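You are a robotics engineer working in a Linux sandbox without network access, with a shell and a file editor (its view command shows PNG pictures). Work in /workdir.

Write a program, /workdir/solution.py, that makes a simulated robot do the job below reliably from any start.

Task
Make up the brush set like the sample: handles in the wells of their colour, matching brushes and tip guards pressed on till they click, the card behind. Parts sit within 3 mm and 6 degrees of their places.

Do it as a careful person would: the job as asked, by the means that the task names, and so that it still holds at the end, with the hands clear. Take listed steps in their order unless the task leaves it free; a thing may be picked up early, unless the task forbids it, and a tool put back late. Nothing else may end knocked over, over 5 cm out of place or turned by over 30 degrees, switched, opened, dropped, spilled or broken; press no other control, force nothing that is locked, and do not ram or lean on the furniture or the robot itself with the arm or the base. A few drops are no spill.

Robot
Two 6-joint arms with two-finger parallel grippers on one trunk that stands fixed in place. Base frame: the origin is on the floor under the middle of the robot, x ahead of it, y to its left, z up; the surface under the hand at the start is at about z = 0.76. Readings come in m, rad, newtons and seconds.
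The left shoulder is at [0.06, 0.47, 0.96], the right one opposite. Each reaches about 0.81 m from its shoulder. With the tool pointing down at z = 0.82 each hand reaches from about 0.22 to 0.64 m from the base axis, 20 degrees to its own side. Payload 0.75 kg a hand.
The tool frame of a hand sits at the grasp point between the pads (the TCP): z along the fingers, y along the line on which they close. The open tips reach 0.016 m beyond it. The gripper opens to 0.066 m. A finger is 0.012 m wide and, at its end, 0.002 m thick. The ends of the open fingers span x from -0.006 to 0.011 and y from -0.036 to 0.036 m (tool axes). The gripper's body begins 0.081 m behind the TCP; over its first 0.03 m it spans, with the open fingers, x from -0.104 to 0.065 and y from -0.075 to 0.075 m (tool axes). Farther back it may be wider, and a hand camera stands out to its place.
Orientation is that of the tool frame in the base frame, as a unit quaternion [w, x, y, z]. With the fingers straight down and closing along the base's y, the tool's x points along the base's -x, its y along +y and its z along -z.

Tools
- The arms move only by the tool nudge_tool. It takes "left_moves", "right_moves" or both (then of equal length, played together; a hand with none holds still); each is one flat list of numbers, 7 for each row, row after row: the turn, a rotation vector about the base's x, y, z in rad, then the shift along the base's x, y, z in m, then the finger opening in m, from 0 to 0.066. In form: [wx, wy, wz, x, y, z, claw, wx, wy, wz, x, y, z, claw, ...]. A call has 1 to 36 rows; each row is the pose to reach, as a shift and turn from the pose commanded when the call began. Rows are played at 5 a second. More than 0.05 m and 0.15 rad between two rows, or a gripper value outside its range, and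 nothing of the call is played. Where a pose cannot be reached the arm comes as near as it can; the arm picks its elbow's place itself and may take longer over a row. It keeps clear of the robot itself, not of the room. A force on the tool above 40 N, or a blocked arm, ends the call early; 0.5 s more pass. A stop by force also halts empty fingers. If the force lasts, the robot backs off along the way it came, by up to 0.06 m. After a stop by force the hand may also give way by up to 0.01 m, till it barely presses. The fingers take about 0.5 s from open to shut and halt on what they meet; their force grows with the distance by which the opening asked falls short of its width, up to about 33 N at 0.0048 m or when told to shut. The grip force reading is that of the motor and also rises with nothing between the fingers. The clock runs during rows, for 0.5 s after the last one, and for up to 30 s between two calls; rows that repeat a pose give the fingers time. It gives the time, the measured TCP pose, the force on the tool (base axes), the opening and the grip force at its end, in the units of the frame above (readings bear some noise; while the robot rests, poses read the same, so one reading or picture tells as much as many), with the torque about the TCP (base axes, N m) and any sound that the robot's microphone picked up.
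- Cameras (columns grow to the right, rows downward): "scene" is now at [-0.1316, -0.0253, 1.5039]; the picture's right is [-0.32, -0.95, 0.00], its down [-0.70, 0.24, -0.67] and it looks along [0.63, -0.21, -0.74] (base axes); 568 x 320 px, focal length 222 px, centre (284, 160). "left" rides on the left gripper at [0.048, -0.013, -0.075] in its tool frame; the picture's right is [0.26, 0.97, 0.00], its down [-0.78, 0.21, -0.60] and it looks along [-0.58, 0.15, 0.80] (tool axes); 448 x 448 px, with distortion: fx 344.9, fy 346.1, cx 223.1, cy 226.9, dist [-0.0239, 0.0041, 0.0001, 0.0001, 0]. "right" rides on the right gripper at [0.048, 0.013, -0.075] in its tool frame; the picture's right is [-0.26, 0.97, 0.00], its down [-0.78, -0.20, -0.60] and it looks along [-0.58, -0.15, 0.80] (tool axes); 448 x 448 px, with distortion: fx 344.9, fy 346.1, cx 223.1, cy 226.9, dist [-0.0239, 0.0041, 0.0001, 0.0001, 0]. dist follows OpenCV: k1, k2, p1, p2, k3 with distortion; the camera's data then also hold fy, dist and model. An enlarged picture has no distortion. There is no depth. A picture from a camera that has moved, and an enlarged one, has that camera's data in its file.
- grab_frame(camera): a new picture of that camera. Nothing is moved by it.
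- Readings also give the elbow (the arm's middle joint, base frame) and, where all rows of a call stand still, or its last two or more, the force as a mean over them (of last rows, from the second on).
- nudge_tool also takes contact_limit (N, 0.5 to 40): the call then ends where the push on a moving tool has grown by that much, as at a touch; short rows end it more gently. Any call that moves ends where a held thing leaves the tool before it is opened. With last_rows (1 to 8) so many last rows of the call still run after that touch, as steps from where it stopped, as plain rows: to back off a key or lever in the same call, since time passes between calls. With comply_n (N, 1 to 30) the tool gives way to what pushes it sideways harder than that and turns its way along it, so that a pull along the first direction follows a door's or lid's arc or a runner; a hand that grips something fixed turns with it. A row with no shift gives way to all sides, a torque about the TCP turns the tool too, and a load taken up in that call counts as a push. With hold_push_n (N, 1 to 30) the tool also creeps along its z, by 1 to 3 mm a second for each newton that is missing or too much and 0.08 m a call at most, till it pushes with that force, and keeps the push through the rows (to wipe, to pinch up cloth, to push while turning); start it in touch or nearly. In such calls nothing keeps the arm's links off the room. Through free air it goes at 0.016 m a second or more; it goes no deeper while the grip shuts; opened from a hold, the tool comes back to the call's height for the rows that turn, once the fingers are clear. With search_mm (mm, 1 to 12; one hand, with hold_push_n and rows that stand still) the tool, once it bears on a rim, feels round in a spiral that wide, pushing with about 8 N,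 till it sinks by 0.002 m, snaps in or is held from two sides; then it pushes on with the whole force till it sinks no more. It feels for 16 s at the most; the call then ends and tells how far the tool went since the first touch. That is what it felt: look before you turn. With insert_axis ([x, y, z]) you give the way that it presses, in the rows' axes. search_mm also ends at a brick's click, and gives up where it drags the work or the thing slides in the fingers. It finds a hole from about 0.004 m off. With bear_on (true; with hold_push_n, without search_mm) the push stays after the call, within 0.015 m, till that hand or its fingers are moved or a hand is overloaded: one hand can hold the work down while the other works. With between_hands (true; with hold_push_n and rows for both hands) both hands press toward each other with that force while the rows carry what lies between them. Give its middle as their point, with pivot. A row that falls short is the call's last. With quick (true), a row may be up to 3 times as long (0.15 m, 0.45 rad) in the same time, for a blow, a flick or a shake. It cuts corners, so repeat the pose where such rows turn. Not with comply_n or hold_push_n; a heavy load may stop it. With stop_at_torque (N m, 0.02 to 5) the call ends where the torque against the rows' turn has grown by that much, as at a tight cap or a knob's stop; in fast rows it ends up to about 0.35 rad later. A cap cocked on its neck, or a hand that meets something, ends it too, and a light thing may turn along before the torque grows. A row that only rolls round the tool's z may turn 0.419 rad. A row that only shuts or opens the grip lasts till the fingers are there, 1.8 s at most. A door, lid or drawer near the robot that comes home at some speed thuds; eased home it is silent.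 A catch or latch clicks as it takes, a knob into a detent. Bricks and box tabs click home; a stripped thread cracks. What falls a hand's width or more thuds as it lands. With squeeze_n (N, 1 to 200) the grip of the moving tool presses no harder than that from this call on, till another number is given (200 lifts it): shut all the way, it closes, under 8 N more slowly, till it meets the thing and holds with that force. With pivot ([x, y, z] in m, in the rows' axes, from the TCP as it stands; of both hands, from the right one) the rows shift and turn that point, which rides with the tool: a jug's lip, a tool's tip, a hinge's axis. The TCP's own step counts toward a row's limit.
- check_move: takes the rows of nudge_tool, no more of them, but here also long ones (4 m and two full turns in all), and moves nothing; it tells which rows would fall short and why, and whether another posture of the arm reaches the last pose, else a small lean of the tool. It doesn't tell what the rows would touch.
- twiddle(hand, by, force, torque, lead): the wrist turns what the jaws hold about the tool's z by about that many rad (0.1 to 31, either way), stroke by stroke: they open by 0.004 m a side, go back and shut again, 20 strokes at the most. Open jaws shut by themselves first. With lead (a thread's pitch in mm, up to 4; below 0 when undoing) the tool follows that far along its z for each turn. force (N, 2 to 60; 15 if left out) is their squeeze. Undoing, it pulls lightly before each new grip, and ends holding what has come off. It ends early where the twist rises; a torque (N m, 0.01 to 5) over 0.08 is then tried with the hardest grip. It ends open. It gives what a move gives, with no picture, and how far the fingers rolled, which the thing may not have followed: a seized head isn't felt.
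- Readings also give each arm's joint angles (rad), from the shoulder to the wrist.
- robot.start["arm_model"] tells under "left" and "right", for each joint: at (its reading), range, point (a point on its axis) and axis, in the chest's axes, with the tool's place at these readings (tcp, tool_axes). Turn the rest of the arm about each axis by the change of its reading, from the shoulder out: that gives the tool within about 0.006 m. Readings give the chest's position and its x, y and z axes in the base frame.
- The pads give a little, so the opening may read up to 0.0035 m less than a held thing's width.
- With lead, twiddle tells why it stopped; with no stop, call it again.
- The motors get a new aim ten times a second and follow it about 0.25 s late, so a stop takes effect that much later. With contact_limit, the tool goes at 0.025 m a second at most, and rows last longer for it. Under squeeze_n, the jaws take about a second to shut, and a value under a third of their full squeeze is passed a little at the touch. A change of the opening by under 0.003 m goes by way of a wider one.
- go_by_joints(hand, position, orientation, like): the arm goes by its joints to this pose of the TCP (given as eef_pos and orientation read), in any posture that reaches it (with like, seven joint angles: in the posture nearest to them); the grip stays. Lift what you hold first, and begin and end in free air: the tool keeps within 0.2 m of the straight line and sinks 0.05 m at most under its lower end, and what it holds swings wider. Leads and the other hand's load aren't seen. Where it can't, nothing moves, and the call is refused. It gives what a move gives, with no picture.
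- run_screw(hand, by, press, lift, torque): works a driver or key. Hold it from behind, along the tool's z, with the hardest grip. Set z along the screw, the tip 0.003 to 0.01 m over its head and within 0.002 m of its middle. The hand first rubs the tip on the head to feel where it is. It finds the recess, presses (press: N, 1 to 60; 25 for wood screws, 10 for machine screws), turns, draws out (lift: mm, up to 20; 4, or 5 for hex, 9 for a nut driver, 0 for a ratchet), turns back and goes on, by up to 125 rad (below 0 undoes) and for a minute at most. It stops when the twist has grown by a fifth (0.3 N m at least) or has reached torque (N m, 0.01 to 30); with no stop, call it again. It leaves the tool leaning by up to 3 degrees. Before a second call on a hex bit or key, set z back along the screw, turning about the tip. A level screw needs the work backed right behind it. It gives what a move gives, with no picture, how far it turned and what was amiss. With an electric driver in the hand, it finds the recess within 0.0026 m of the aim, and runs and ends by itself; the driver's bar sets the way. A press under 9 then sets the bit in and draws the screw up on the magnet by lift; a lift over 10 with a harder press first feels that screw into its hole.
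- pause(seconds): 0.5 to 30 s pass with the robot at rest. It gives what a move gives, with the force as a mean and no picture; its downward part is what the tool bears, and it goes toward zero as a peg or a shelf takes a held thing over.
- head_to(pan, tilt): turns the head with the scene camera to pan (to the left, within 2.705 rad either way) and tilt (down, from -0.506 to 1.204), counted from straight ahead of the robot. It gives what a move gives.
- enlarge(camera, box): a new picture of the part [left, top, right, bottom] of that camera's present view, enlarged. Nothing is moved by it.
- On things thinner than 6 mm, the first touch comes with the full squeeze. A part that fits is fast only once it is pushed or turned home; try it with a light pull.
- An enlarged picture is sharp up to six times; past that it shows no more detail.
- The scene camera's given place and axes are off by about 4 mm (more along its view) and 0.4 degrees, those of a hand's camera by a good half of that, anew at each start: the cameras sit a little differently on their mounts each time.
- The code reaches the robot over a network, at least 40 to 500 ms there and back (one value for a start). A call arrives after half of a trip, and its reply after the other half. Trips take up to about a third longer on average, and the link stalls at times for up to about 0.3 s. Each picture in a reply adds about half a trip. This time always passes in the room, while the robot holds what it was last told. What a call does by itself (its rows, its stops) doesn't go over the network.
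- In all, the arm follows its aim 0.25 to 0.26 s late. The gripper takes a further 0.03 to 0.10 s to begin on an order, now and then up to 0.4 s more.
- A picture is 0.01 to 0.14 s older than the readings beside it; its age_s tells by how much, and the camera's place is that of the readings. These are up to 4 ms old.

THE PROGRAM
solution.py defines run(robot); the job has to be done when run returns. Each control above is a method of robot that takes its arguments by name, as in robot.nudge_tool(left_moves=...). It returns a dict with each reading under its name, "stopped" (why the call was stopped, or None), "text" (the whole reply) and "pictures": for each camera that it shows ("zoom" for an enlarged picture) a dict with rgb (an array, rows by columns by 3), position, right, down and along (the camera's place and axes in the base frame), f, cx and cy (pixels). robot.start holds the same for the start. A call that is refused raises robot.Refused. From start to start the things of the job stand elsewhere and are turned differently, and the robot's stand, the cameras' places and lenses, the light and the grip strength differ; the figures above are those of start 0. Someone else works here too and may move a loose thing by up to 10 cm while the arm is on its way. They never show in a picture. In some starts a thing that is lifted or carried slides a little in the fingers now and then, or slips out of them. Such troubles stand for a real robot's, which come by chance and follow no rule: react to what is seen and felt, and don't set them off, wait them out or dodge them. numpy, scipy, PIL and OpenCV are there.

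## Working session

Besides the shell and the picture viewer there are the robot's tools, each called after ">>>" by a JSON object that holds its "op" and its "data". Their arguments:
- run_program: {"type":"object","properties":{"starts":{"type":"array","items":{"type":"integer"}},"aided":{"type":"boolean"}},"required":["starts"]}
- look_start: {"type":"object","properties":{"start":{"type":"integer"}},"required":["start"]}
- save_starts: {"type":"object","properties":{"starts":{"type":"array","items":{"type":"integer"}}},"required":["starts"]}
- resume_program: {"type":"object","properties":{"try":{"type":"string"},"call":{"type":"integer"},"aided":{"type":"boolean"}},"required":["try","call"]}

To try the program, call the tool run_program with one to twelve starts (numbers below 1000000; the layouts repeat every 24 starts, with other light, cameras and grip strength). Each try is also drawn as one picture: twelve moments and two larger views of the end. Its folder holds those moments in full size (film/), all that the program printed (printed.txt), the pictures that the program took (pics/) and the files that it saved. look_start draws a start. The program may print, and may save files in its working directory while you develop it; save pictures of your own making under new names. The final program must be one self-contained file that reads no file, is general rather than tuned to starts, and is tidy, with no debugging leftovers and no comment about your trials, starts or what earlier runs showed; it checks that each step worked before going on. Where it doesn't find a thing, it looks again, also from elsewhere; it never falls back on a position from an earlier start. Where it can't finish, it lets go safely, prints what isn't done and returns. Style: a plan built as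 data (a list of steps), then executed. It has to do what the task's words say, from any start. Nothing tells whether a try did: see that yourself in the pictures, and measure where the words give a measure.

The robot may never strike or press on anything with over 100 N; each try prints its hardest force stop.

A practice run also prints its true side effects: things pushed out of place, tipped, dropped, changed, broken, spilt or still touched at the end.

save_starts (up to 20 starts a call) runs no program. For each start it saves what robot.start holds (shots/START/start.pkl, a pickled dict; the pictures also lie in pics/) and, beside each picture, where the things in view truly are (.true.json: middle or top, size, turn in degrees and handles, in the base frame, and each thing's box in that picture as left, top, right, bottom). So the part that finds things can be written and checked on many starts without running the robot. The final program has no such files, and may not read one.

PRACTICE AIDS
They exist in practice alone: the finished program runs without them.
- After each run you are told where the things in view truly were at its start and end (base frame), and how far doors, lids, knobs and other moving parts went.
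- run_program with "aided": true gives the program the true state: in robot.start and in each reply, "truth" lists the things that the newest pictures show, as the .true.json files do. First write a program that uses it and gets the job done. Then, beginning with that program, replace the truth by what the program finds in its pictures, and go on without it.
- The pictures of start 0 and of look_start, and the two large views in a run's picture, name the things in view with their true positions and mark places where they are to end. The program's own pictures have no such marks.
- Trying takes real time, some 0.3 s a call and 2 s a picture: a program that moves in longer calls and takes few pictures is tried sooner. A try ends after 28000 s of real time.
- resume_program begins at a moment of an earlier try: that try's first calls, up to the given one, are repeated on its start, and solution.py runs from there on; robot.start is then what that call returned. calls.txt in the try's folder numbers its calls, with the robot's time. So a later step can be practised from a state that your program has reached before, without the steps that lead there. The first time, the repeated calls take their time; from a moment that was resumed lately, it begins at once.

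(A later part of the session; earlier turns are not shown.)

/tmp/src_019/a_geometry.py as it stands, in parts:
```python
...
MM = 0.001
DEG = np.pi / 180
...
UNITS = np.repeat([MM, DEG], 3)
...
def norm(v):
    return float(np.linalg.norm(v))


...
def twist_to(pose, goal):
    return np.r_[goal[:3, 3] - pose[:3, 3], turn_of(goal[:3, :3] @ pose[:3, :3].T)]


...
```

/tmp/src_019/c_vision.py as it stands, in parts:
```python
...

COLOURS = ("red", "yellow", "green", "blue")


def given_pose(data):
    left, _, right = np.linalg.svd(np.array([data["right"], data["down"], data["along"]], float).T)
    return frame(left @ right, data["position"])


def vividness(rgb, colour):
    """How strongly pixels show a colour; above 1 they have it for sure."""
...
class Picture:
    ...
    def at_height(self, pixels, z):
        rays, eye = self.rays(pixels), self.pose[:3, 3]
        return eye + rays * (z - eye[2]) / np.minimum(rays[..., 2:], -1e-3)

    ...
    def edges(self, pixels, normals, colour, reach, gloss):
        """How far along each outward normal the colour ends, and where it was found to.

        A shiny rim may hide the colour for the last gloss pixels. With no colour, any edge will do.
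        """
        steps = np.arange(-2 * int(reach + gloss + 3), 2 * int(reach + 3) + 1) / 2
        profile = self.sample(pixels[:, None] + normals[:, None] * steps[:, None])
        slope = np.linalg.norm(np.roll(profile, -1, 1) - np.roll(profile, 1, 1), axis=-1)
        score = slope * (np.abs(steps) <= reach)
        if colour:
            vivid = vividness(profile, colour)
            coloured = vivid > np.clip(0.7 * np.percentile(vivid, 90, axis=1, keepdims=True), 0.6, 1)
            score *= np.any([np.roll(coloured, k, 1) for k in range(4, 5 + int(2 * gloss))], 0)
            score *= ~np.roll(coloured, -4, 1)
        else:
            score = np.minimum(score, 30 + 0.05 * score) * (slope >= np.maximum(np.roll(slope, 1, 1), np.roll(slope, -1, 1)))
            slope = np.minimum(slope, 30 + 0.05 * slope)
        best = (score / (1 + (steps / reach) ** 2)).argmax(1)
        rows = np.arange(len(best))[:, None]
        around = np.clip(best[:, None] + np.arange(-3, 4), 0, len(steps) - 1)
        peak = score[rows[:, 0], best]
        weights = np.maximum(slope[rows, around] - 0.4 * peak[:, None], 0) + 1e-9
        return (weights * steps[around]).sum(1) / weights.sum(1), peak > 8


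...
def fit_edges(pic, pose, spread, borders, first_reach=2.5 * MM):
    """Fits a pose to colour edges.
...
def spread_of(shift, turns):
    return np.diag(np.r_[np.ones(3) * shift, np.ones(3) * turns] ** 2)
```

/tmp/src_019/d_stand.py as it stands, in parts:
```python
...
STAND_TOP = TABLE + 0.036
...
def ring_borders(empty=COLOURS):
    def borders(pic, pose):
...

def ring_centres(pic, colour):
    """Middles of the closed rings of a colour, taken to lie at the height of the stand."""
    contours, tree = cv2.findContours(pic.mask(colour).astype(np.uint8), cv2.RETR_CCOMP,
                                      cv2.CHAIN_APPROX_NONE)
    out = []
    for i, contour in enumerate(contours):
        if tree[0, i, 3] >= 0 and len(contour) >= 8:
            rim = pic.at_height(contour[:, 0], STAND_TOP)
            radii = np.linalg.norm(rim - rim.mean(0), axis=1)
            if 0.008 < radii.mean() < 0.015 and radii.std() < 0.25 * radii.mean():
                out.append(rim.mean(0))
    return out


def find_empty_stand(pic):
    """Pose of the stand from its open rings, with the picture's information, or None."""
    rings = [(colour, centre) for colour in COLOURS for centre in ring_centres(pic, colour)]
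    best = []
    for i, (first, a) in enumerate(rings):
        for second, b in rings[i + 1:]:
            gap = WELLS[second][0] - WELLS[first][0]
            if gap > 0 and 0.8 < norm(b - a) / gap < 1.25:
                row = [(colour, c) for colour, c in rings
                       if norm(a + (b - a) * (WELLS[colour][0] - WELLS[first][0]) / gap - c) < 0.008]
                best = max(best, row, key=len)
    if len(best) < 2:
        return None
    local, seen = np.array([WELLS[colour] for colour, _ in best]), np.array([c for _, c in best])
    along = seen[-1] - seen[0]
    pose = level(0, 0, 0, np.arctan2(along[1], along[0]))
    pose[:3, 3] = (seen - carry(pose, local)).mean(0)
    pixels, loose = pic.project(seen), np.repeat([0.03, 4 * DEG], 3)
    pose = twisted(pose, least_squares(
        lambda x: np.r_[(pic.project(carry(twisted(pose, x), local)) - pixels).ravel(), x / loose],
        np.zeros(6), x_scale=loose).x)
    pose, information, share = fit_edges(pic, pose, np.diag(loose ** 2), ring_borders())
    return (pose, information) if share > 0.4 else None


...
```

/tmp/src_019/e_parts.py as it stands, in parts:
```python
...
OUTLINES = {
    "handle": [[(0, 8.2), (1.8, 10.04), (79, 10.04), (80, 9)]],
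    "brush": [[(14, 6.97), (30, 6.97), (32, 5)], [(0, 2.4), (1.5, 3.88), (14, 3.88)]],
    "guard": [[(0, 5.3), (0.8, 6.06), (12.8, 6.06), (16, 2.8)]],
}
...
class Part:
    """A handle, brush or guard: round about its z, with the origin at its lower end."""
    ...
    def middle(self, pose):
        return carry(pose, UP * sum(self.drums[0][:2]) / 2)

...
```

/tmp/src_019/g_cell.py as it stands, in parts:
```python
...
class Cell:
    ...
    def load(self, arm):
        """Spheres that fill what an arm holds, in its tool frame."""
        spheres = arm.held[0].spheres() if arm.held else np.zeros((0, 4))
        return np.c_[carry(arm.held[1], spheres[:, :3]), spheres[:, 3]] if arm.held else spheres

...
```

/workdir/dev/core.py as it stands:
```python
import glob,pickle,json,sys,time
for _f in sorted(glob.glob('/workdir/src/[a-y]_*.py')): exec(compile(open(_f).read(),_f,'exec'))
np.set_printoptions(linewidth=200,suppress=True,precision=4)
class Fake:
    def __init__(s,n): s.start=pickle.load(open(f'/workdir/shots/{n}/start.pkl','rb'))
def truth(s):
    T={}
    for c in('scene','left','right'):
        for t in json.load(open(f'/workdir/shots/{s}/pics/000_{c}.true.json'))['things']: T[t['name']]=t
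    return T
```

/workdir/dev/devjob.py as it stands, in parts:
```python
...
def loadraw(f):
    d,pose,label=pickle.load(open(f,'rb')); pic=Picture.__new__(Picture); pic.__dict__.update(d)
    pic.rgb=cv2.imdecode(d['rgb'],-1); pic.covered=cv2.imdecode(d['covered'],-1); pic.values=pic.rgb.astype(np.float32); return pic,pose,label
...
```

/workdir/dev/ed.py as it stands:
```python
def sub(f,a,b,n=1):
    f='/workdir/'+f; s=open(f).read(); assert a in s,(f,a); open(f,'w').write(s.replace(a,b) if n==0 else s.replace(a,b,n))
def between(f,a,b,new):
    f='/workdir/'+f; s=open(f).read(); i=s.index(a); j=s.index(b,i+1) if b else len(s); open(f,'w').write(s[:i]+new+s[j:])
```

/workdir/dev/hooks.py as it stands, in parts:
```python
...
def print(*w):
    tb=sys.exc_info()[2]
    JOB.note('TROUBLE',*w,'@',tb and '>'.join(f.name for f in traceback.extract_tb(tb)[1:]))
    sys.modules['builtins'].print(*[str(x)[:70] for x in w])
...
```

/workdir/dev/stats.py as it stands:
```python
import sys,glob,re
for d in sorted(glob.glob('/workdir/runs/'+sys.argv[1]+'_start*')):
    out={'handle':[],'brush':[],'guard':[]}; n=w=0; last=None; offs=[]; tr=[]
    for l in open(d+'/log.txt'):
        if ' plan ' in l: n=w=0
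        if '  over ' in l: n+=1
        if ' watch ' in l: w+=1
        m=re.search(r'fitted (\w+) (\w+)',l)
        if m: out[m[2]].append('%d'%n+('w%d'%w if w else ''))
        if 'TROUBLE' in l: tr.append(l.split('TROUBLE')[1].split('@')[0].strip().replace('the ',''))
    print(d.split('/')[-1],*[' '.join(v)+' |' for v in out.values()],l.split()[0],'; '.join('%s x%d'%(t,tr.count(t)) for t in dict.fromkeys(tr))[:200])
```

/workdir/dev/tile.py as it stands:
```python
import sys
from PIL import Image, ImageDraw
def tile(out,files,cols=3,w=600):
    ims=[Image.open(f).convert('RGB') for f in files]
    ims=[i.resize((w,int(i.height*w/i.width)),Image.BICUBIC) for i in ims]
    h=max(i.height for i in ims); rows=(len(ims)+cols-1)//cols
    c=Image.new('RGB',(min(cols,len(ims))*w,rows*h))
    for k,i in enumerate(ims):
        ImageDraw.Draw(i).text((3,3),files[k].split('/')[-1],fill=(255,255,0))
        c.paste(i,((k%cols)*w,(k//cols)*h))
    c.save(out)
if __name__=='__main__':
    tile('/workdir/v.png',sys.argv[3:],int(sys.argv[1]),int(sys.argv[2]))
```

```bash
cd /workdir/dev; python3 stats.py 019; grep -v "settle\|spots\|CHECK\|found" ../runs/019_start42/log.txt | head -24 | cut -c1-220; grep -h "could not follow" -B2 ../runs/019_start3[58]/log.txt | cut -c1-300
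```

```text
019_start32 1 2w1 1 1 | 1 1 1 1 | 1w2 1w2 1w2 1w2 | 814.2 blue guard is not where it was x1
019_start34 2w1 1 1 1 | 1 1 1 1 | 1w2 1w2 1w2 1w2 | 793.1 green guard is not where it was x1
019_start35 1 1 1 1 | 1 1 1 1 | 1w2 1w2 3w4 1w2 | 1057.0 right arm could not follow x1
019_start36 1 1 1 1 | 1 1 1 1 | 1w2 1w2 1w2 1w2 | 779.7 blue handle does not look as it should x1
019_start38 1 1 1 1 | 1 1 1 2w1 | 1w2 1w2 1w2 1w2 | 721.1 left arm could not follow x1
019_start39 1 1 1 1 | 1 1 1 1 | 1w2 1w2 1w2 1w2 | 821.2 green guard is not where it was x1
019_start40 1 2w1 1 1 | 1 1 2w1 1 | 1w2 1w2 1w2 1w2 | 1442.5 card does not go into slot x1; card cannot be brought to slot as it is held x2; card is not where it should be x8; no hand can bring card to slot x5; not done: stand card in slot behind them x1
019_start42  |  |  | 835.1 left hand cannot see stand x16; not done: learn where hands truly are x1; not done: put handles into wells of their colour x1; not done: press brushes into handles x1; not done: press tip guards onto 
   0.0 #0 SURVEY
   5.7 #7 stand score 3.308
   5.7 #8 set [-2.8,0.7,1.8,-0.0,0.1,0.3] 1
  17.6 #11 view right 0.6016 [1.2,-0.1,0.1,-0.1,-3.5,1.0] [0.0,0.0,-0.0,-0.0,-0.0,-0.0]
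  20.3 #13 view right 1.476 [0.6,-0.2,0.2,0.4,-2.9,0.3] [0.0,0.0,0.0,0.0,-0.0,0.0]
  23.6 #15 view right 1.616 [0.2,0.0,-0.1,0.6,-3.1,-0.4] [0.0,0.0,0.0,0.0,0.0,0.0]
  27.5 #17 view right 1.786 [0.0,0.3,-0.4,0.8,-3.0,-0.7] [0.0,0.0,0.0,0.0,0.0,0.0]
  32.8 #18 tips right [-0.7,-16.5,99.9] [-0.7,-16.5,100.0] [-0.7,-16.5,100.0] [-0.7,-16.5,99.9]
  53.7 #30 view left 1.862 [0.3,0.3,-0.4,0.7,-3.0,-0.5] [-2.3,0.5,0.0,0.1,2.9,-2.6]
  59.2 #31 tips left [0.3,-18.0,101.3] [0.3,-18.1,101.4] [0.3,-18.0,101.3] [0.3,-18.0,101.3] [0.3,-18.0,101.3] [0.3,-18.1,101.3]
  59.2 #31 TROUBLE the left hand cannot see the stand @ calibrate_arms
  59.2 #31 SURVEY
  59.2 #34 stand score 3.259
  59.2 #35 set [-2.2,-1.1,-0.2,-0.1,0.1,0.8] 0.9948
  69.2 #39 view right 0.6993 [1.4,-0.1,0.1,-0.2,-3.6,1.1] [0.0,-0.0,0.0,0.0,-0.0,-0.0]
  71.8 #41 view right 1.763 [0.4,-0.2,0.2,0.5,-2.9,-0.0] [0.0,0.0,-0.0,-0.0,-0.0,-0.0]
  75.2 #43 view right 1.654 [-0.0,-0.1,0.0,0.7,-3.1,-0.6] [0.0,0.0,0.0,0.0,0.0,0.0]
  79.1 #45 view right 1.78 [-0.1,0.3,-0.4,0.8,-3.0,-0.8] [0.0,0.0,0.0,0.0,0.0,0.0]
  84.4 #46 tips right [-0.7,-16.5,100.0] [-0.7,-16.5,100.0] [-0.7,-16.5,100.0] [-0.7,-16.5,99.9]
 106.3 #59 view left 1.807 [0.2,0.3,-0.4,0.8,-3.0,-0.6] [-2.3,0.6,0.0,0.1,2.8,-2.6]
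 112.5 #60 tips left [0.3,-18.0,101.3] [0.3,-18.1,101.4] [0.3,-18.0,101.2] [0.3,-18.0,101.3] [0.3,-18.0,101.3] [0.3,-18.1,101.3]
 112.5 #60 TROUBLE the left hand cannot see the stand @ calibrate_arms
 112.5 #60 SURVEY
 112.5 #63 stand score 3.265
 915.8 #458 card [0.4664,-0.4178,0.7663] [-1.7,-6.8,-2.7,-0.1,-0.0,-3.9]
 922.0 #459   > nudge_tool None right hand out of reach, approached as far as the arm can: row 11 (row 11: the arm can't take that pose from this posture; short by 0.008 m and 0.017 rad)
 922.0 #459 TROUBLE the right arm could not follow @ fit_card>take_card>travel>follow>play
--
 562.6 #348 plan green guard left 2.91 [0.6,0.4,2.5,-0.5,-0.7,0.1] 0.016 None
 572.3 #350   > nudge_tool None left hand out of reach, approached as far as the arm can: row 12 (row 12: the arm can't take that pose from this posture; short by 0.026 m and 0.052 rad)
 572.3 #350 TROUBLE the left arm could not follow @ fit_next>grasp>travel>follow>play
```

```bash
cd /workdir/dev; grep -v "settle\|spots\|shows" ../runs/019_start40/log.txt | sed -n '/plan card/,$p' | head -70 | cut -c1-170
```

```text
 853.2 #405 plan card 2.477 [-0.5,0.9,1.5,1.1,1.7,-2.5]
 868.4 #407 card [0.4782,-0.4063,0.7682] [-2.3,-3.5,-0.8,-0.2,0.1,-5.0]
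 885.9 #412   at e [-0.9,-0.4,-0.7] w22.4 F [-4.0,3.1,2.6] 
 887.6 #413   shut e [0.2,-0.8,-0.8] w1.8 F [-2.3,1.9,4.0] 
 889.4 #414   up e [0.5,-1.1,-0.8] w1.8 F [5.9,-3.9,-6.1] 
 889.4 #414 CHECKPOINT
 895.9 #416 set [-3.8,-1.2,-1.2,-0.6,0.1,-0.3] 0.6078
 932.3 #419 card seen [4.5,3.3,-0.6,-0.8,-5.2,0.2] off seat [4.1,19.9,39.4,-1.0,-5.8,0.3]
 939.9 #420   card (5, 6, 12, 5) [-2.3 10.9  9.8] e [2.9,-4.0,-2.2] w1.8 F [0.3,-2.0,3.3] off [11.8,-4.1,16.4]
 941.6 #421   card (5, 6, 2.5, 5) [-2.9 11.   1.8] e [2.7,-3.8,-0.7] w1.8 F [-0.7,-2.8,6.3] off [12.1,-3.5,9.3]
 943.3 #422   card (5, -2.5, 2.5, 5) [-2.9 10.4  1.9] e [8.8,-7.1,-0.6] w2.0 F [8.4,-0.2,-3.5] off [12.6,-3.8,9.6]
 945.1 #423   card (5, -2, -7, 5) [-5.3 10.5  1.2] e [8.8,-6.2,8.0] w2.0 F [-0.6,-3.8,14.5] off [13.4,-1.7,10.8]
 950.4 #425   card (0, 20, 22, 0) [ 1.5 19.2 18.8] e [-1.0,-0.7,-3.2] w1.8 F [-3.0,-1.2,-5.4] off [15.9,-10.2,18.3]
 950.4 #426 card seen [1.6,0.9,-0.9,1.2,-3.5,0.5] off seat [3.1,19.7,38.5,0.9,-3.8,0.8]
 957.0 #427   card (5, 6, 12, 5) [-0.9  9.5  9.9] e [3.6,-3.6,-2.0] w1.8 F [2.5,-1.0,3.5] off [10.1,-4.7,16.7]
 958.8 #428   card (5, 6, 2.5, 5) [-2.  10.   5.3] e [4.1,-3.8,2.7] w1.8 F [-3.0,-2.7,10.5] off [10.9,-4.0,13.4]
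 960.5 #429   card (5, -2.5, 2.5, 5) [-1.9  8.6  5.5] e [8.9,-6.8,2.9] w2.0 F [6.4,-0.4,3.5] off [10.3,-3.9,14.0]
 962.2 #430   card (5, -2, -7, 5) [-4.   8.8  5.1] e [9.0,-6.0,11.8] w2.0 F [-1.0,-2.8,18.4] off [11.4,-2.3,15.5]
 967.8 #432   card (0, 20, 22, 0) [ 1.7 19.  19.2] e [-1.4,-0.7,-2.8] w1.8 F [-2.4,0.1,-5.2] off [15.7,-10.3,18.7]
 967.8 #433 card seen [3.2,1.8,-3.7,-0.5,-2.8,-0.1] off seat [4.9,20.4,36.1,-0.6,-3.2,0.1]
 974.0 #434   card (5, 6, 12, 5) [-3.5  9.1  8.9] e [-0.1,-1.0,-3.1] w1.8 F [-2.4,-1.2,4.0] off [10.1,-1.7,15.5]
 975.9 #435   card (5, 6, 2.5, 5) [-5.5  9.9  5.1] e [0.8,-0.6,2.6] w1.8 F [-4.0,-2.8,10.6] off [11.7,-0.5,13.3]
 977.8 #436   card (5, -2.5, 2.5, 5) [-5.5  8.7  5.4] e [6.4,-3.5,2.8] w1.8 F [5.4,0.0,2.9] off [11.4,-0.3,13.6]
 979.7 #437   card (5, -2, -7, 5) [-7.9  8.9  4.5] e [6.1,-2.5,11.2] w1.8 F [-2.2,-3.2,18.9] off [11.9,1.8,14.9]
 985.1 #439   card (0, 20, 22, 0) [ 1.2 19.9 19.1] e [-0.5,-0.8,-2.9] w1.8 F [-1.1,-0.1,-5.8] off [17.0,-10.4,18.8]
 985.1 #440 card seen [2.5,0.1,-3.5,-0.5,-2.9,-0.2] off seat [3.6,20.0,36.3,-0.4,-3.1,-0.1]
 991.2 #441   card (5, 6, 12, 5) [-5.   8.6  9.5] e [3.9,-5.0,-2.5] w1.8 F [-0.8,-2.2,4.6] off [11.4,-0.8,16.4]
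 993.0 #442   card (5, 6, 2.5, 5) [-6.6  8.6  5.1] e [4.2,-4.3,2.5] w1.8 F [-2.4,-2.6,9.9] off [11.8,0.7,13.1]
 994.7 #443   card (5, -2.5, 2.5, 5) [-6.7  7.4  5. ] e [9.5,-7.3,2.4] w2.0 F [8.9,1.3,3.2] off [11.5,0.8,13.5]
 996.5 #444   card (5, -2, -7, 5) [-7.9  7.5  4.6] e [9.0,-7.2,11.3] w2.0 F [-0.4,-3.0,18.2] off [11.9,1.8,14.9]
1001.7 #446   card (0, 20, 22, 0) [ 1.  19.  18.6] e [-1.0,-0.1,-3.4] w1.8 F [-1.5,0.0,-5.1] off [16.2,-9.7,18.1]
1001.7 #446 TROUBLE the card does not go into the slot @ fit_card>slot_card>slot_card
1005.0 #448 CHECKPOINT
1005.0 #448 SURVEY
1025.3 #456 stand score 3.113
1025.3 #457 set [-2.3,0.7,0.9,-0.8,-0.0,-1.6] 0.7816
1025.3 #458 CHECKPOINT
1025.3 #458 TROUBLE the card cannot be brought to the slot as it is held @ fit_card>slot_card>slot_card
1025.3 #458 CHECKPOINT
1025.3 #458 SURVEY
1025.3 #461 stand score 3.118
1025.3 #462 set [-2.4,0.7,1.0,-0.8,-0.0,-1.6] 0.7868
1025.3 #463 CHECKPOINT
1025.3 #463 TROUBLE the card cannot be brought to the slot as it is held @ fit_card>slot_card>slot_card
1059.6 #471   > nudge_tool stopped in row 5 (right hand): the force on the tool changed by as much as was asked; the commanded pose now lies on the row's line, as far alo
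1064.5 #474 CHECKPOINT
1064.5 #474 SURVEY
1071.8 #479 stand score 3.117
1071.8 #480 set [-2.2,0.7,0.8,-0.8,-0.0,-1.6] 0.7842
1071.8 #481 plan card 2.485 [-0.5,0.8,1.6,1.1,1.7,-2.5]
1085.3 #483 card [0.4762,-0.4034,0.7683] [-4.9,-1.8,-0.7,-0.0,1.8,-4.3]
1104.9 #489   at e [-0.9,-1.1,-0.2] w22.4 F [-5.0,2.0,2.8] 
1106.6 #490   shut e [0.6,-1.5,-0.9] w2.0 F [2.1,-1.2,1.8] 
1108.5 #491   up e [-0.3,-1.5,-0.8] w1.8 F [6.2,-4.0,-4.8] 
1108.5 #491 CHECKPOINT
1115.8 #494 set [-5.6,0.3,-1.0,-0.4,0.3,-1.2] 0.6382
1145.0 #497 card seen [-0.2,-2.3,-7.0,0.3,-4.6,0.4] off seat [1.7,14.2,32.3,-0.0,-5.1,0.7]
1152.0 #498   card (5, 6, 12, 5) [-4.5  4.2  9. ] e [-1.2,1.0,-2.9] w1.8 F [1.8,0.8,1.1] off [5.3,1.9,15.4]
1153.8 #499   card (5, 6, 2.5, 5) [-4.6  4.3  2.1] e [-1.2,0.0,-0.4] w1.8 F [-4.2,-1.4,7.9] off [5.7,1.7,9.7]
1155.5 #500   card (5, -2.5, 2.5, 5) [-5.7 -0.5  2.2] e [1.7,-0.3,-0.4] w1.8 F [2.8,0.6,-0.3] off [2.3,4.7,9.8]
1157.3 #501   card (5, -2, -7, 5) [-9.1  0.2  1.7] e [2.8,0.8,8.4] w1.8 F [-4.1,-0.8,16.2] off [4.2,7.4,11.5]
1162.6 #503   card (0, 20, 22, 0) [ 1.9 18.4 18.3] e [-1.5,-0.6,-3.7] w1.8 F [-1.2,0.6,-4.7] off [15.0,-10.2,17.5]
1162.6 #504 card seen [3.6,-2.7,-3.2,0.1,-2.8,0.1] off seat [5.6,15.2,35.3,-0.3,-3.4,0.4]
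1169.0 #505   card (5, 6, 12, 5) [-1.4  3.5  9. ] e [-0.6,-0.6,-2.9] w1.8 F [2.5,0.6,2.8] off [3.9,-0.9,15.5]
1170.7 #506   card (5, 6, 2.5, 5) [-2.4  2.5  2.5] e [-1.2,-0.2,0.0] w1.8 F [-3.0,-2.3,8.2] off [3.4,0.5,10.2]
1172.5 #507   card (5, -2.5, 2.5, 5) [-2.7  2.1  2.5] e [4.8,-3.1,-0.0] w1.8 F [5.4,0.8,0.4] off [4.0,0.5,10.3]
1174.3 #508   card (5, -2, -7, 5) [-5.3  2.   2. ] e [4.8,-2.2,8.7] w1.8 F [-3.1,-2.0,18.3] off [4.7,2.8,11.7]
1179.8 #510   card (0, 20, 22, 0) [ 2.1 18.8 19.4] e [-1.8,-0.7,-2.6] w1.8 F [-3.1,-0.3,-6.0] off [15.4,-10.6,18.6]
1179.8 #511 card seen [3.1,-0.2,-3.1,1.3,-2.1,0.8] off seat [5.2,18.3,36.5,1.4,-2.6,1.0]
1185.6 #512   card (5, 6, 12, 5) [-3.6  7.6  8.9] e [-0.9,-0.0,-3.0] w1.8 F [-2.8,-1.6,3.4] off [8.5,-0.8,15.1]
```

```bash
cd /workdir; F=runs/019_start40/fits; ls $F | awk -F_ '$2+0>=405 && $2+0<=512' | tr '\n' ' '; python3 dev/tile.py 3 480 $F/*_407.jpg $F/*_416.jpg $F/*_419.jpg $F/*_426.jpg $F/*_494.jpg $F/*_497.jpg; cp v.png v2.png; ls runs/019_start42/pics | head -60 | tr '\n' ' '
```

```text
133_405.jpg 134_405.jpg 135_405.jpg 136_407.jpg 137_416.jpg 138_419.jpg 139_426.jpg 140_433.jpg 141_440.jpg 142_457.jpg 143_458.jpg 144_458.jpg 145_458.jpg 146_462.jpg 147_463.jpg 148_463.jpg 149_463.jpg 150_480.jpg 151_481.jpg 152_481.jpg 153_481.jpg 154_483.jpg 155_494.jpg 156_497.jpg 157_504.jpg 158_511.jpg 000_left.json 000_left.png 000_right.json 000_right.png 000_scene.json 000_scene.png 005_scene.json 005_scene.png 006_zoom.json 006_zoom.png 007_zoom.json 007_zoom.png 008_zoom.json 008_zoom.png 009_zoom.json 009_zoom.png 010_zoom.json 010_zoom.png 013_right.json 013_right.png 016_right.json 016_right.png 018_right.json 018_right.png 021_right.json 021_right.png 025_left.json 025_left.png 028_left.json 028_left.png 031_left.json 031_left.png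 033_left.json 033_left.png 036_left.json 036_left.png 038_left.json 038_left.png 041_zoom.json 041_zoom.png 042_zoom.json 042_zoom.png 043_zoom.json 043_zoom.png 044_zoom.json 044_zoom.png 045_zoom.json 045_zoom.png 049_right.json 049_right.png 052_right.json 052_right.png 055_right.json 055_right.png 057_right.json 057_right.png 063_left.json 063_left.png 065_left.json 065_left.png 
```

View /workdir/v2.png

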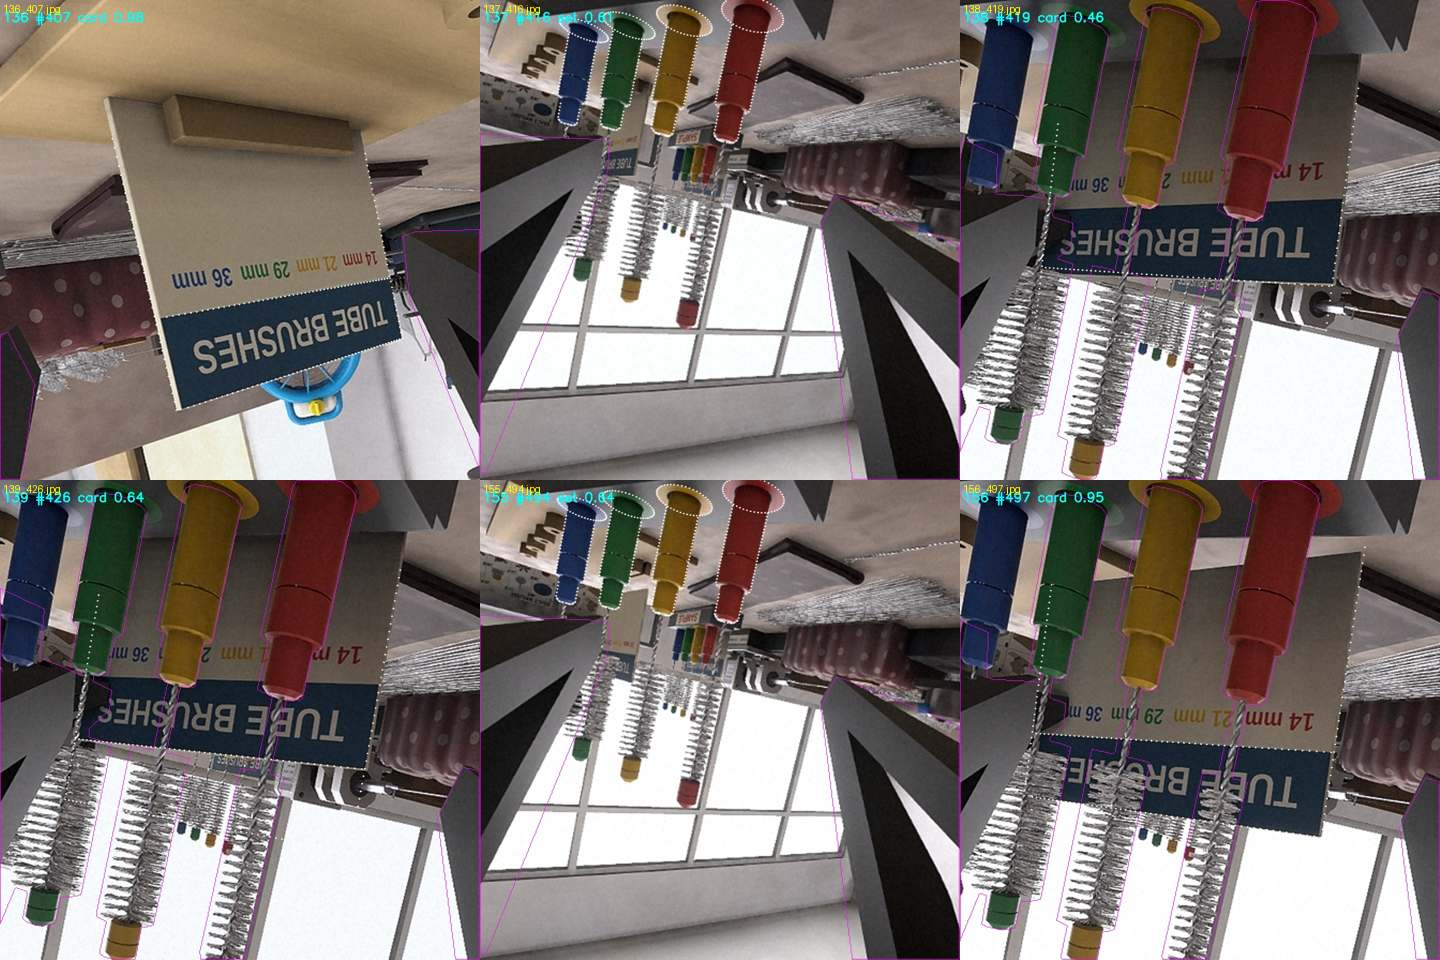

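```bash
cd /workdir; P=runs/019_start42/pics; python3 dev/tile.py 4 360 $P/025_left.png $P/028_left.png $P/031_left.png $P/033_left.png $P/036_left.png $P/038_left.png $P/013_right.png $P/010_zoom.png
```

```text
(no output)
```

View /workdir/v.png

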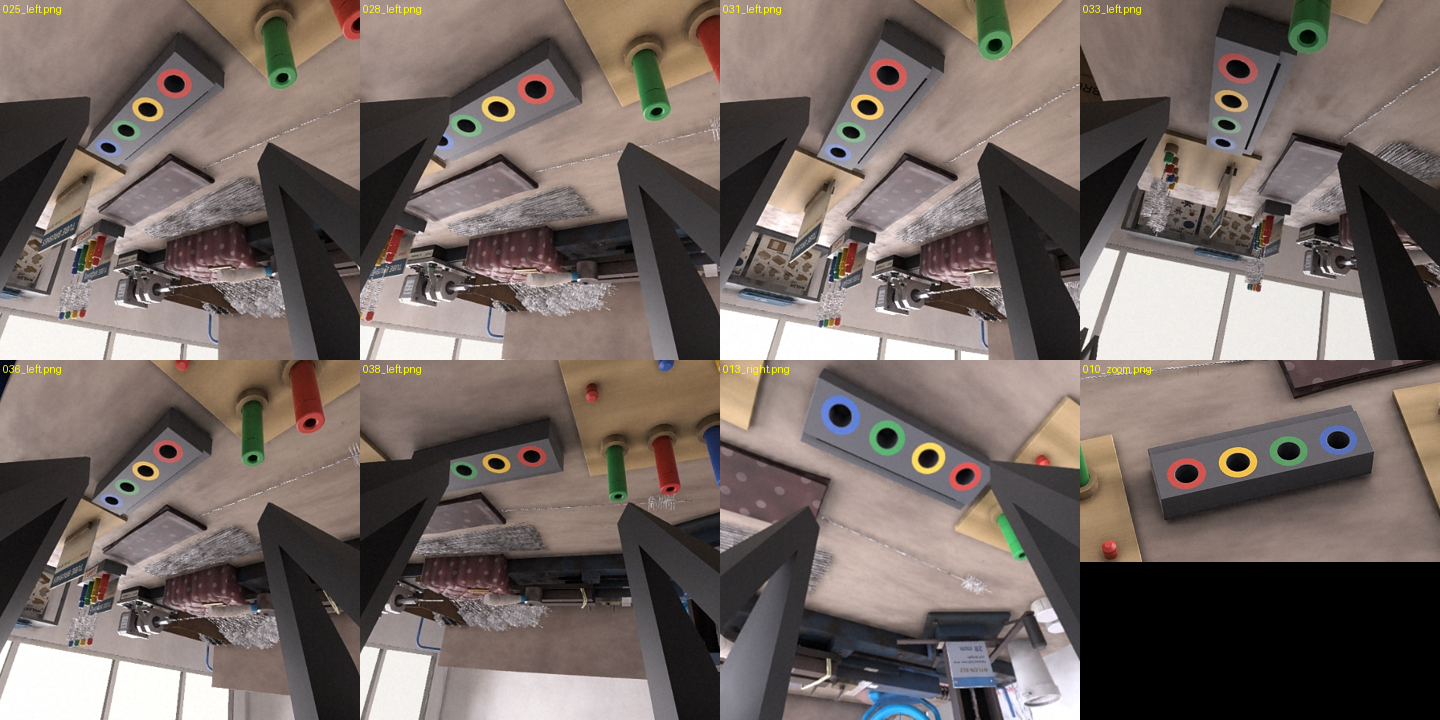

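```bash
cd /workdir/dev; cat > t36.py <<'E'
from devjob import *
from PIL import Image
def loadpic(f):
    d=json.load(open(f[:-4]+'.json')); d['rgb']=np.array(Image.open(f).convert('RGB')); return d
if len(sys.argv)==1:
  for n in (25,28,31,33,36,38):
    d=loadpic(f'/workdir/runs/019_start42/pics/{n:03d}_left.png'); pic=Picture(d,given_pose(d))
    print(n,[len(ring_centres(pic,c)) for c in COLOURS], find_empty_stand(pic) is not None)
    if n==31:
        for c,(u,v) in zip(COLOURS,((888-720,62),(867-720,96),(851-720,123),(841-720,146))):
            rgb=pic.values[int(v*448/360),int(u*448/360)]; print(c,rgb,vividness(rgb,c))
        print(pic.values[int(90*448/360),int(195*448/360)],pic.values[int(135*448/360),int(150*448/360)])
E
python3 t36.py; cat /workdir/runs/019_start42/pics/031_left.json | head -c 600
```

```text
25 [1, 0, 0, 0] False
28 [1, 0, 0, 0] False
31 [1, 0, 0, 0] False
red [213.  87.  84.] 1.3802696
yellow [253. 204. 102.] 1.0319709
green [133. 175. 141.] 0.8717949
blue [149. 160. 201.] 0.86264104
[126. 125. 128.] [146. 142. 148.]
33 [1, 0, 0, 0] False
36 [1, 0, 0, 0] False
38 [1, 1, 1, 0] True
{"position": [0.3281, 0.1109, 1.015], "right": [0.8113, 0.574, -0.1109], "down": [0.3588, -0.3391, 0.8696], "along": [0.4616, -0.7454, -0.4811], "f": 344.9, "cx": 223.1, "cy": 226.9, "fy": 346.1, "dist": [-0.0239, 0.0041, 0.0001, 0.0001, 0], "model": "radial", "age_s": 0.038}
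```

```bash
cd /workdir/dev; python3 - <<'E'
from ed import *
between('src/d_stand.py','def ring_centres','def find_empty_stand','''def ring_centres(pic, colour):
    """Middles of the closed rings of a colour, taken to lie at the height of the stand. Gloss may pale them."""
    vivid, out = vividness(cv2.GaussianBlur(pic.values, (0, 0), 0.6), colour), []
    for least in (1, 0.6, 0.35):
        contours, tree = cv2.findContours(np.uint8(vivid > least), cv2.RETR_CCOMP, cv2.CHAIN_APPROX_NONE)
        for i, contour in enumerate(contours):
            if tree[0, i, 3] >= 0 and len(contour) >= 8:
                rim = pic.at_height(contour[:, 0], STAND_TOP)
                centre = rim.mean(0)
                radii = np.linalg.norm(rim - centre, axis=1)
                if (0.008 < radii.mean() < 0.015 and radii.std() < 0.25 * radii.mean()
                        and all(norm(centre - known) > 0.01 for known in out)):
                    out.append(centre)
    return out


''')
sub('src/c_vision.py','keepdims=True), 0.6, 1)','keepdims=True), PALEST, 1)')
sub('src/c_vision.py','COLOURS = ("red", "yellow", "green", "blue")\n','COLOURS = ("red", "yellow", "green", "blue")\nPALEST = 0.35          # the least vividness that a glossy surface has\n')
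E
cat > t37.py <<'E'
from devjob import *
import core
sys.argv.append('x'); exec(open('t36.py').read())
for d in sorted(glob.glob('/workdir/runs/01[789]_start*')):
    out=[]
    fs=[f for f in sorted(glob.glob(d+'/pics/*.png')) if f.endswith(('left.png','right.png')) and '000_' not in f][:10 if '42' in d else 8]
    for f in fs:
        dd=loadpic(f); pic=Picture(dd,given_pose(dd)); r=[]
        n=''.join(str(len(ring_centres(pic,c))) for c in COLOURS)
        for fl in (.6,.35):
            core.PALEST=fl; x=find_empty_stand(pic)
            r.append(x and (x[0],fit_edges(pic,x[0],spread_of(MM,DEG),ring_borders())[2]))
        out.append(n+':'+'/'.join('%.2f'%x[1] if x else '-' for x in r)+('' if not all(r) or norm(twist_to(r[0][0],r[1][0])/UNITS)<.5 else '!%.1f'%norm(twist_to(r[0][0],r[1][0])/UNITS)))
    print(d[-11:],*out)
E
python3 t37.py
```

```text
/017_start0 1111:1.00/1.00 2112:1.00/1.00 1112:1.00/1.00 1111:0.98/0.98 0111:1.00/1.00 1111:1.00/1.00 1111:1.00/1.00 0111:0.99/1.00
/017_start1 3112:1.00/1.00 3112:1.00/1.00 0112:0.90/0.90 0211:0.88/0.88 1110:1.00/1.00 1111:1.00/1.00 1111:1.00/1.00 1111:0.80/0.98!0.6
017_start13 1312:1.00/1.00 0111:0.86/0.86 1211:1.00/1.00 1111:0.99/0.99 2211:1.00/1.00 1211:1.00/1.00 1110:1.00/1.00 1110:0.85/1.00
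017_start17 1113:1.00/1.00 0212:0.88/0.88 1111:1.00/1.00 1111:0.99/0.99 1111:1.00/1.00 1112:0.97/0.97 1111:1.00/1.00 1110:0.96/0.99
018_start26 1111:1.00/1.00 1212:1.00/1.00 1111:1.00/1.00 1111:0.99/0.99 1111:1.00/1.00 1111:0.98/0.98 2111:1.00/1.00 1111:0.92/0.99
018_start27 1112:1.00/1.00 1112:1.00/1.00 1111:1.00/1.00 1111:1.00/1.00 2111:1.00/1.00 3111:1.00/1.00 1111:1.00/1.00 1111:0.99/0.99
018_start28 3111:1.00/1.00 2111:1.00/1.00 1112:1.00/1.00 1211:1.00/1.00 0111:0.90/0.90 2111:0.98/0.98 0111:0.93/0.93 0111:0.85/0.93
018_start29 3112:1.00/1.00 1211:1.00/1.00 1112:1.00/1.00 1111:1.00/1.00 1111:0.99/0.99 2111:1.00/1.00 1111:1.00/1.00 1111:1.00/1.00
018_start30 1111:0.97/0.97 1111:1.00/1.00 1210:0.97/0.97 1111:1.00/1.00 2111:1.00/1.00 2111:1.00/1.00 2111:1.00/1.00 0011:0.86/1.00
018_start31 1112:0.99/0.99 1112:1.00/1.00 1110:0.94/0.94 1110:0.95/0.95 2111:1.00/1.00 3112:1.00/1.00 1111:1.00/1.00 1111:0.87/1.00
018_start33 2111:1.00/1.00 2111:1.00/1.00 1212:0.99/0.99 1111:0.99/0.99 1110:0.88/0.88 3111:0.99/0.99 1110:0.94/0.94 1111:0.98/0.98
018_start41 2111:1.00/1.00 2111:0.84/0.84 1111:0.99/0.99 1111:0.99/0.99 2111:0.99/0.99 3110:0.93/0.93 2111:1.00/1.00 1111:0.96/0.96
019_start32 2111:1.00/1.00 2112:0.99/0.99 1112:1.00/1.00 1110:0.96/0.96 1111:0.98/0.98 1211:0.97/0.97 1111:0.99/0.99 0111:0.97/0.97
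019_start34 2111:1.00/1.00 2111:1.00/1.00 2111:1.00/1.00 1111:1.00/1.00 3111:1.00/1.00 1111:0.94/0.94 1211:0.90/0.90 0111:0.91/0.91
019_start35 1113:1.00/1.00 1111:0.87/0.87 1111:0.91/0.91 1111:1.00/1.00 2111:1.00/1.00 7111:1.00/1.00 2111:1.00/1.00 4111:1.00/1.00
019_start36 2112:0.98/0.98 1111:0.90/0.90 1111:0.96/0.96 1111:1.00/1.00 1211:1.00/1.00 2111:1.00/1.00 1211:1.00/1.00 0111:0.82/0.95
019_start38 1112:1.00/1.00 1111:1.00/1.00 1111:1.00/1.00 1111:1.00/1.00 1211:1.00/1.00 1111:1.00/1.00 1111:1.00/1.00 1111:0.74/0.99
019_start39 1111:1.00/1.00 1112:1.00/1.00 1111:0.91/0.91 1110:0.88/0.88 0111:0.99/0.99 1111:0.99/0.99 0111:1.00/1.00 0011:0.83/0.96!0.6
019_start40 2113:1.00/1.00 1111:0.97/0.97 1113:1.00/1.00 1111:0.99/0.99 2110:0.76/0.76 1110:0.94/0.94 1111:0.99/0.99 1111:0.97/0.97
019_start42 1111:1.00/1.00 0111:0.86/0.86 1111:0.98/0.98 1111:1.00/1.00 2111:1.00/1.00 1110:0.88/0.88 2111:1.00/1.00 1110:0.91/0.99 1111:0.98/0.98 1210:0.74/0.74
```

```bash
cd /workdir/dev; cat > t38.py <<'E'
from devjob import *
import core
R=[]
for d in sorted(glob.glob('/workdir/runs/019_start*'))[:7]:
    for f in sorted(glob.glob(d+'/raw/*.pkl'))[::2]:
        lab=pickle.load(open(f,'rb'))[2].split()
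        if len(lab)!=3 or lab[1] not in OUTLINES: continue
        pic,pose,_=loadraw(f); p=Part(lab[1],lab[0]); r=[]
        above=0 if lab[1]=='guard' else (.03 if lab[1]=='handle' else .015)
        for fl in (.6,.35):
            core.PALEST=fl; r.append(fit_edges(pic,pose,spread_of(MM,.5*DEG),p.borders(above)))
        dd=norm(p.middle(r[0][0])-p.middle(r[1][0]))/MM
        R.append((r[0][2],r[1][2],dd))
        if dd>.4 or abs(r[0][2]-r[1][2])>.12: print(f[19:],*lab,'%.2f %.2f %.1f'%R[-1])
print(len(R),np.mean(R,0))
E
python3 t38.py; grep -v "settle\|spots\|CHECK\|shows" ../runs/019_start36/log.txt | grep -B3 -A22 TROUBLE | cut -c1-140 | grep -v "found.*\(guard\|brush\)"; grep -v "settle\|spots\|CHECK\|shows" ../runs/019_start3[249]/log.txt | grep -A12 TROUBLE | grep "found\|TROU" | cut -c1-160
```

```text
tart32/raw/059_182.pkl green brush 0.91 0.65 0.81 0.0
tart32/raw/083_257.pkl yellow brush 0.83 0.56 0.78 0.1
tart34/raw/061_177.pkl green handle 0.81 0.84 0.89 1.3
tart35/raw/053_155.pkl yellow handle 0.88 0.86 0.65 0.1
tart36/raw/017_35.pkl blue handle 0.52 0.63 0.78 0.1
tart36/raw/023_48.pkl green handle 0.64 0.75 0.99 0.1
tart40/raw/085_258.pkl yellow brush 0.77 0.76 0.85 0.7
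363 [0.8746 0.8823 0.0144]
  48.2 #33 plan blue handle left 0.6711 [0.5,0.6,1.4,0.3,0.9,-1.0] 0.016 None
  59.9 #35 sight blue handle [0.4927,0.1898,0.7690] [-6.3,0.8,0.0,0.3,-0.4,0.0] 0.5238
  59.9 #35 TROUBLE the blue handle does not look as it should @ fit_next>grasp
  61.2 #36 SURVEY
  66.6 #41 stand score 3.435
  66.6 #42 set [0.1,-0.0,-0.2,-0.1,0.0,-0.1] 1
  66.6 #42 found blue handle [0.4987,0.1889,0.7690] True 0.013 0.8053
  66.6 #42 found yellow handle [0.4999,0.2423,0.7690] True 0.013 1.009
  66.6 #42 found red handle [0.4939,0.1348,0.7690] True 0.013 0.9604
  66.6 #42 found green handle [0.4904,0.0802,0.7690] True 0.013 0.8292
  66.6 #42 plan green handle left 1.32 [0.6,0.8,1.2,0.4,1.0,-1.2] 0.016 None
  81.4 #44 sight green handle [0.4874,0.0796,0.7699] [-3.0,-0.6,0.9,-0.2,-1.0,0.0] 0.8125
  86.3 #48 sight green handle [0.4871,0.0792,0.7703] [-0.3,-0.2,0.7,-0.2,-0.0,0.0] 0.6412
  87.6 #49   at e [1.1,-0.3,1.8] w37.0 F [-3.4,2.7,1.9] 
  89.0 #50   shut e [1.1,-0.6,1.6] w18.1 F [-5.9,4.8,0.9] 
  90.4 #51   up e [-2.9,2.3,-4.8] w18.1 F [0.8,-0.8,-4.2] 
  90.4 #52 held green handle [0.2,0.8,1.4,1.8,-0.4,-0.7] 0.0181 0.8333
../runs/019_start32/log.txt: 546.0 #311 TROUBLE the blue guard is not where it was @ fit_next>grasp>sight
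../runs/019_start32/log.txt: 553.5 #319 found yellow guard [0.4142,0.1666,0.7690] True 0 0.8695
../runs/019_start32/log.txt: 553.5 #319 found green guard [0.4198,0.2204,0.7690] True 0 0.6147
../runs/019_start32/log.txt: 553.5 #319 found blue guard [0.4499,0.0469,0.7690] True 0 0.5782
../runs/019_start34/log.txt: 628.8 #357 TROUBLE the green guard is not where it was @ fit_next>grasp>sight
../runs/019_start34/log.txt: 636.3 #365 found green guard [0.4179,0.1257,0.7690] True 0 0.7593
../runs/019_start34/log.txt: 644.9 #367 found green guard [0.4183,0.1260,0.7690] True 0 0.8539
../runs/019_start39/log.txt: 637.8 #353 TROUBLE the green guard is not where it was @ fit_next>grasp>sight
../runs/019_start39/log.txt: 647.3 #361 found green guard [0.3449,0.1123,0.7690] True 0 0.6035
../runs/019_start39/log.txt: 657.1 #364 found green guard [0.3452,0.1109,0.7690] True 0 0.8533
```

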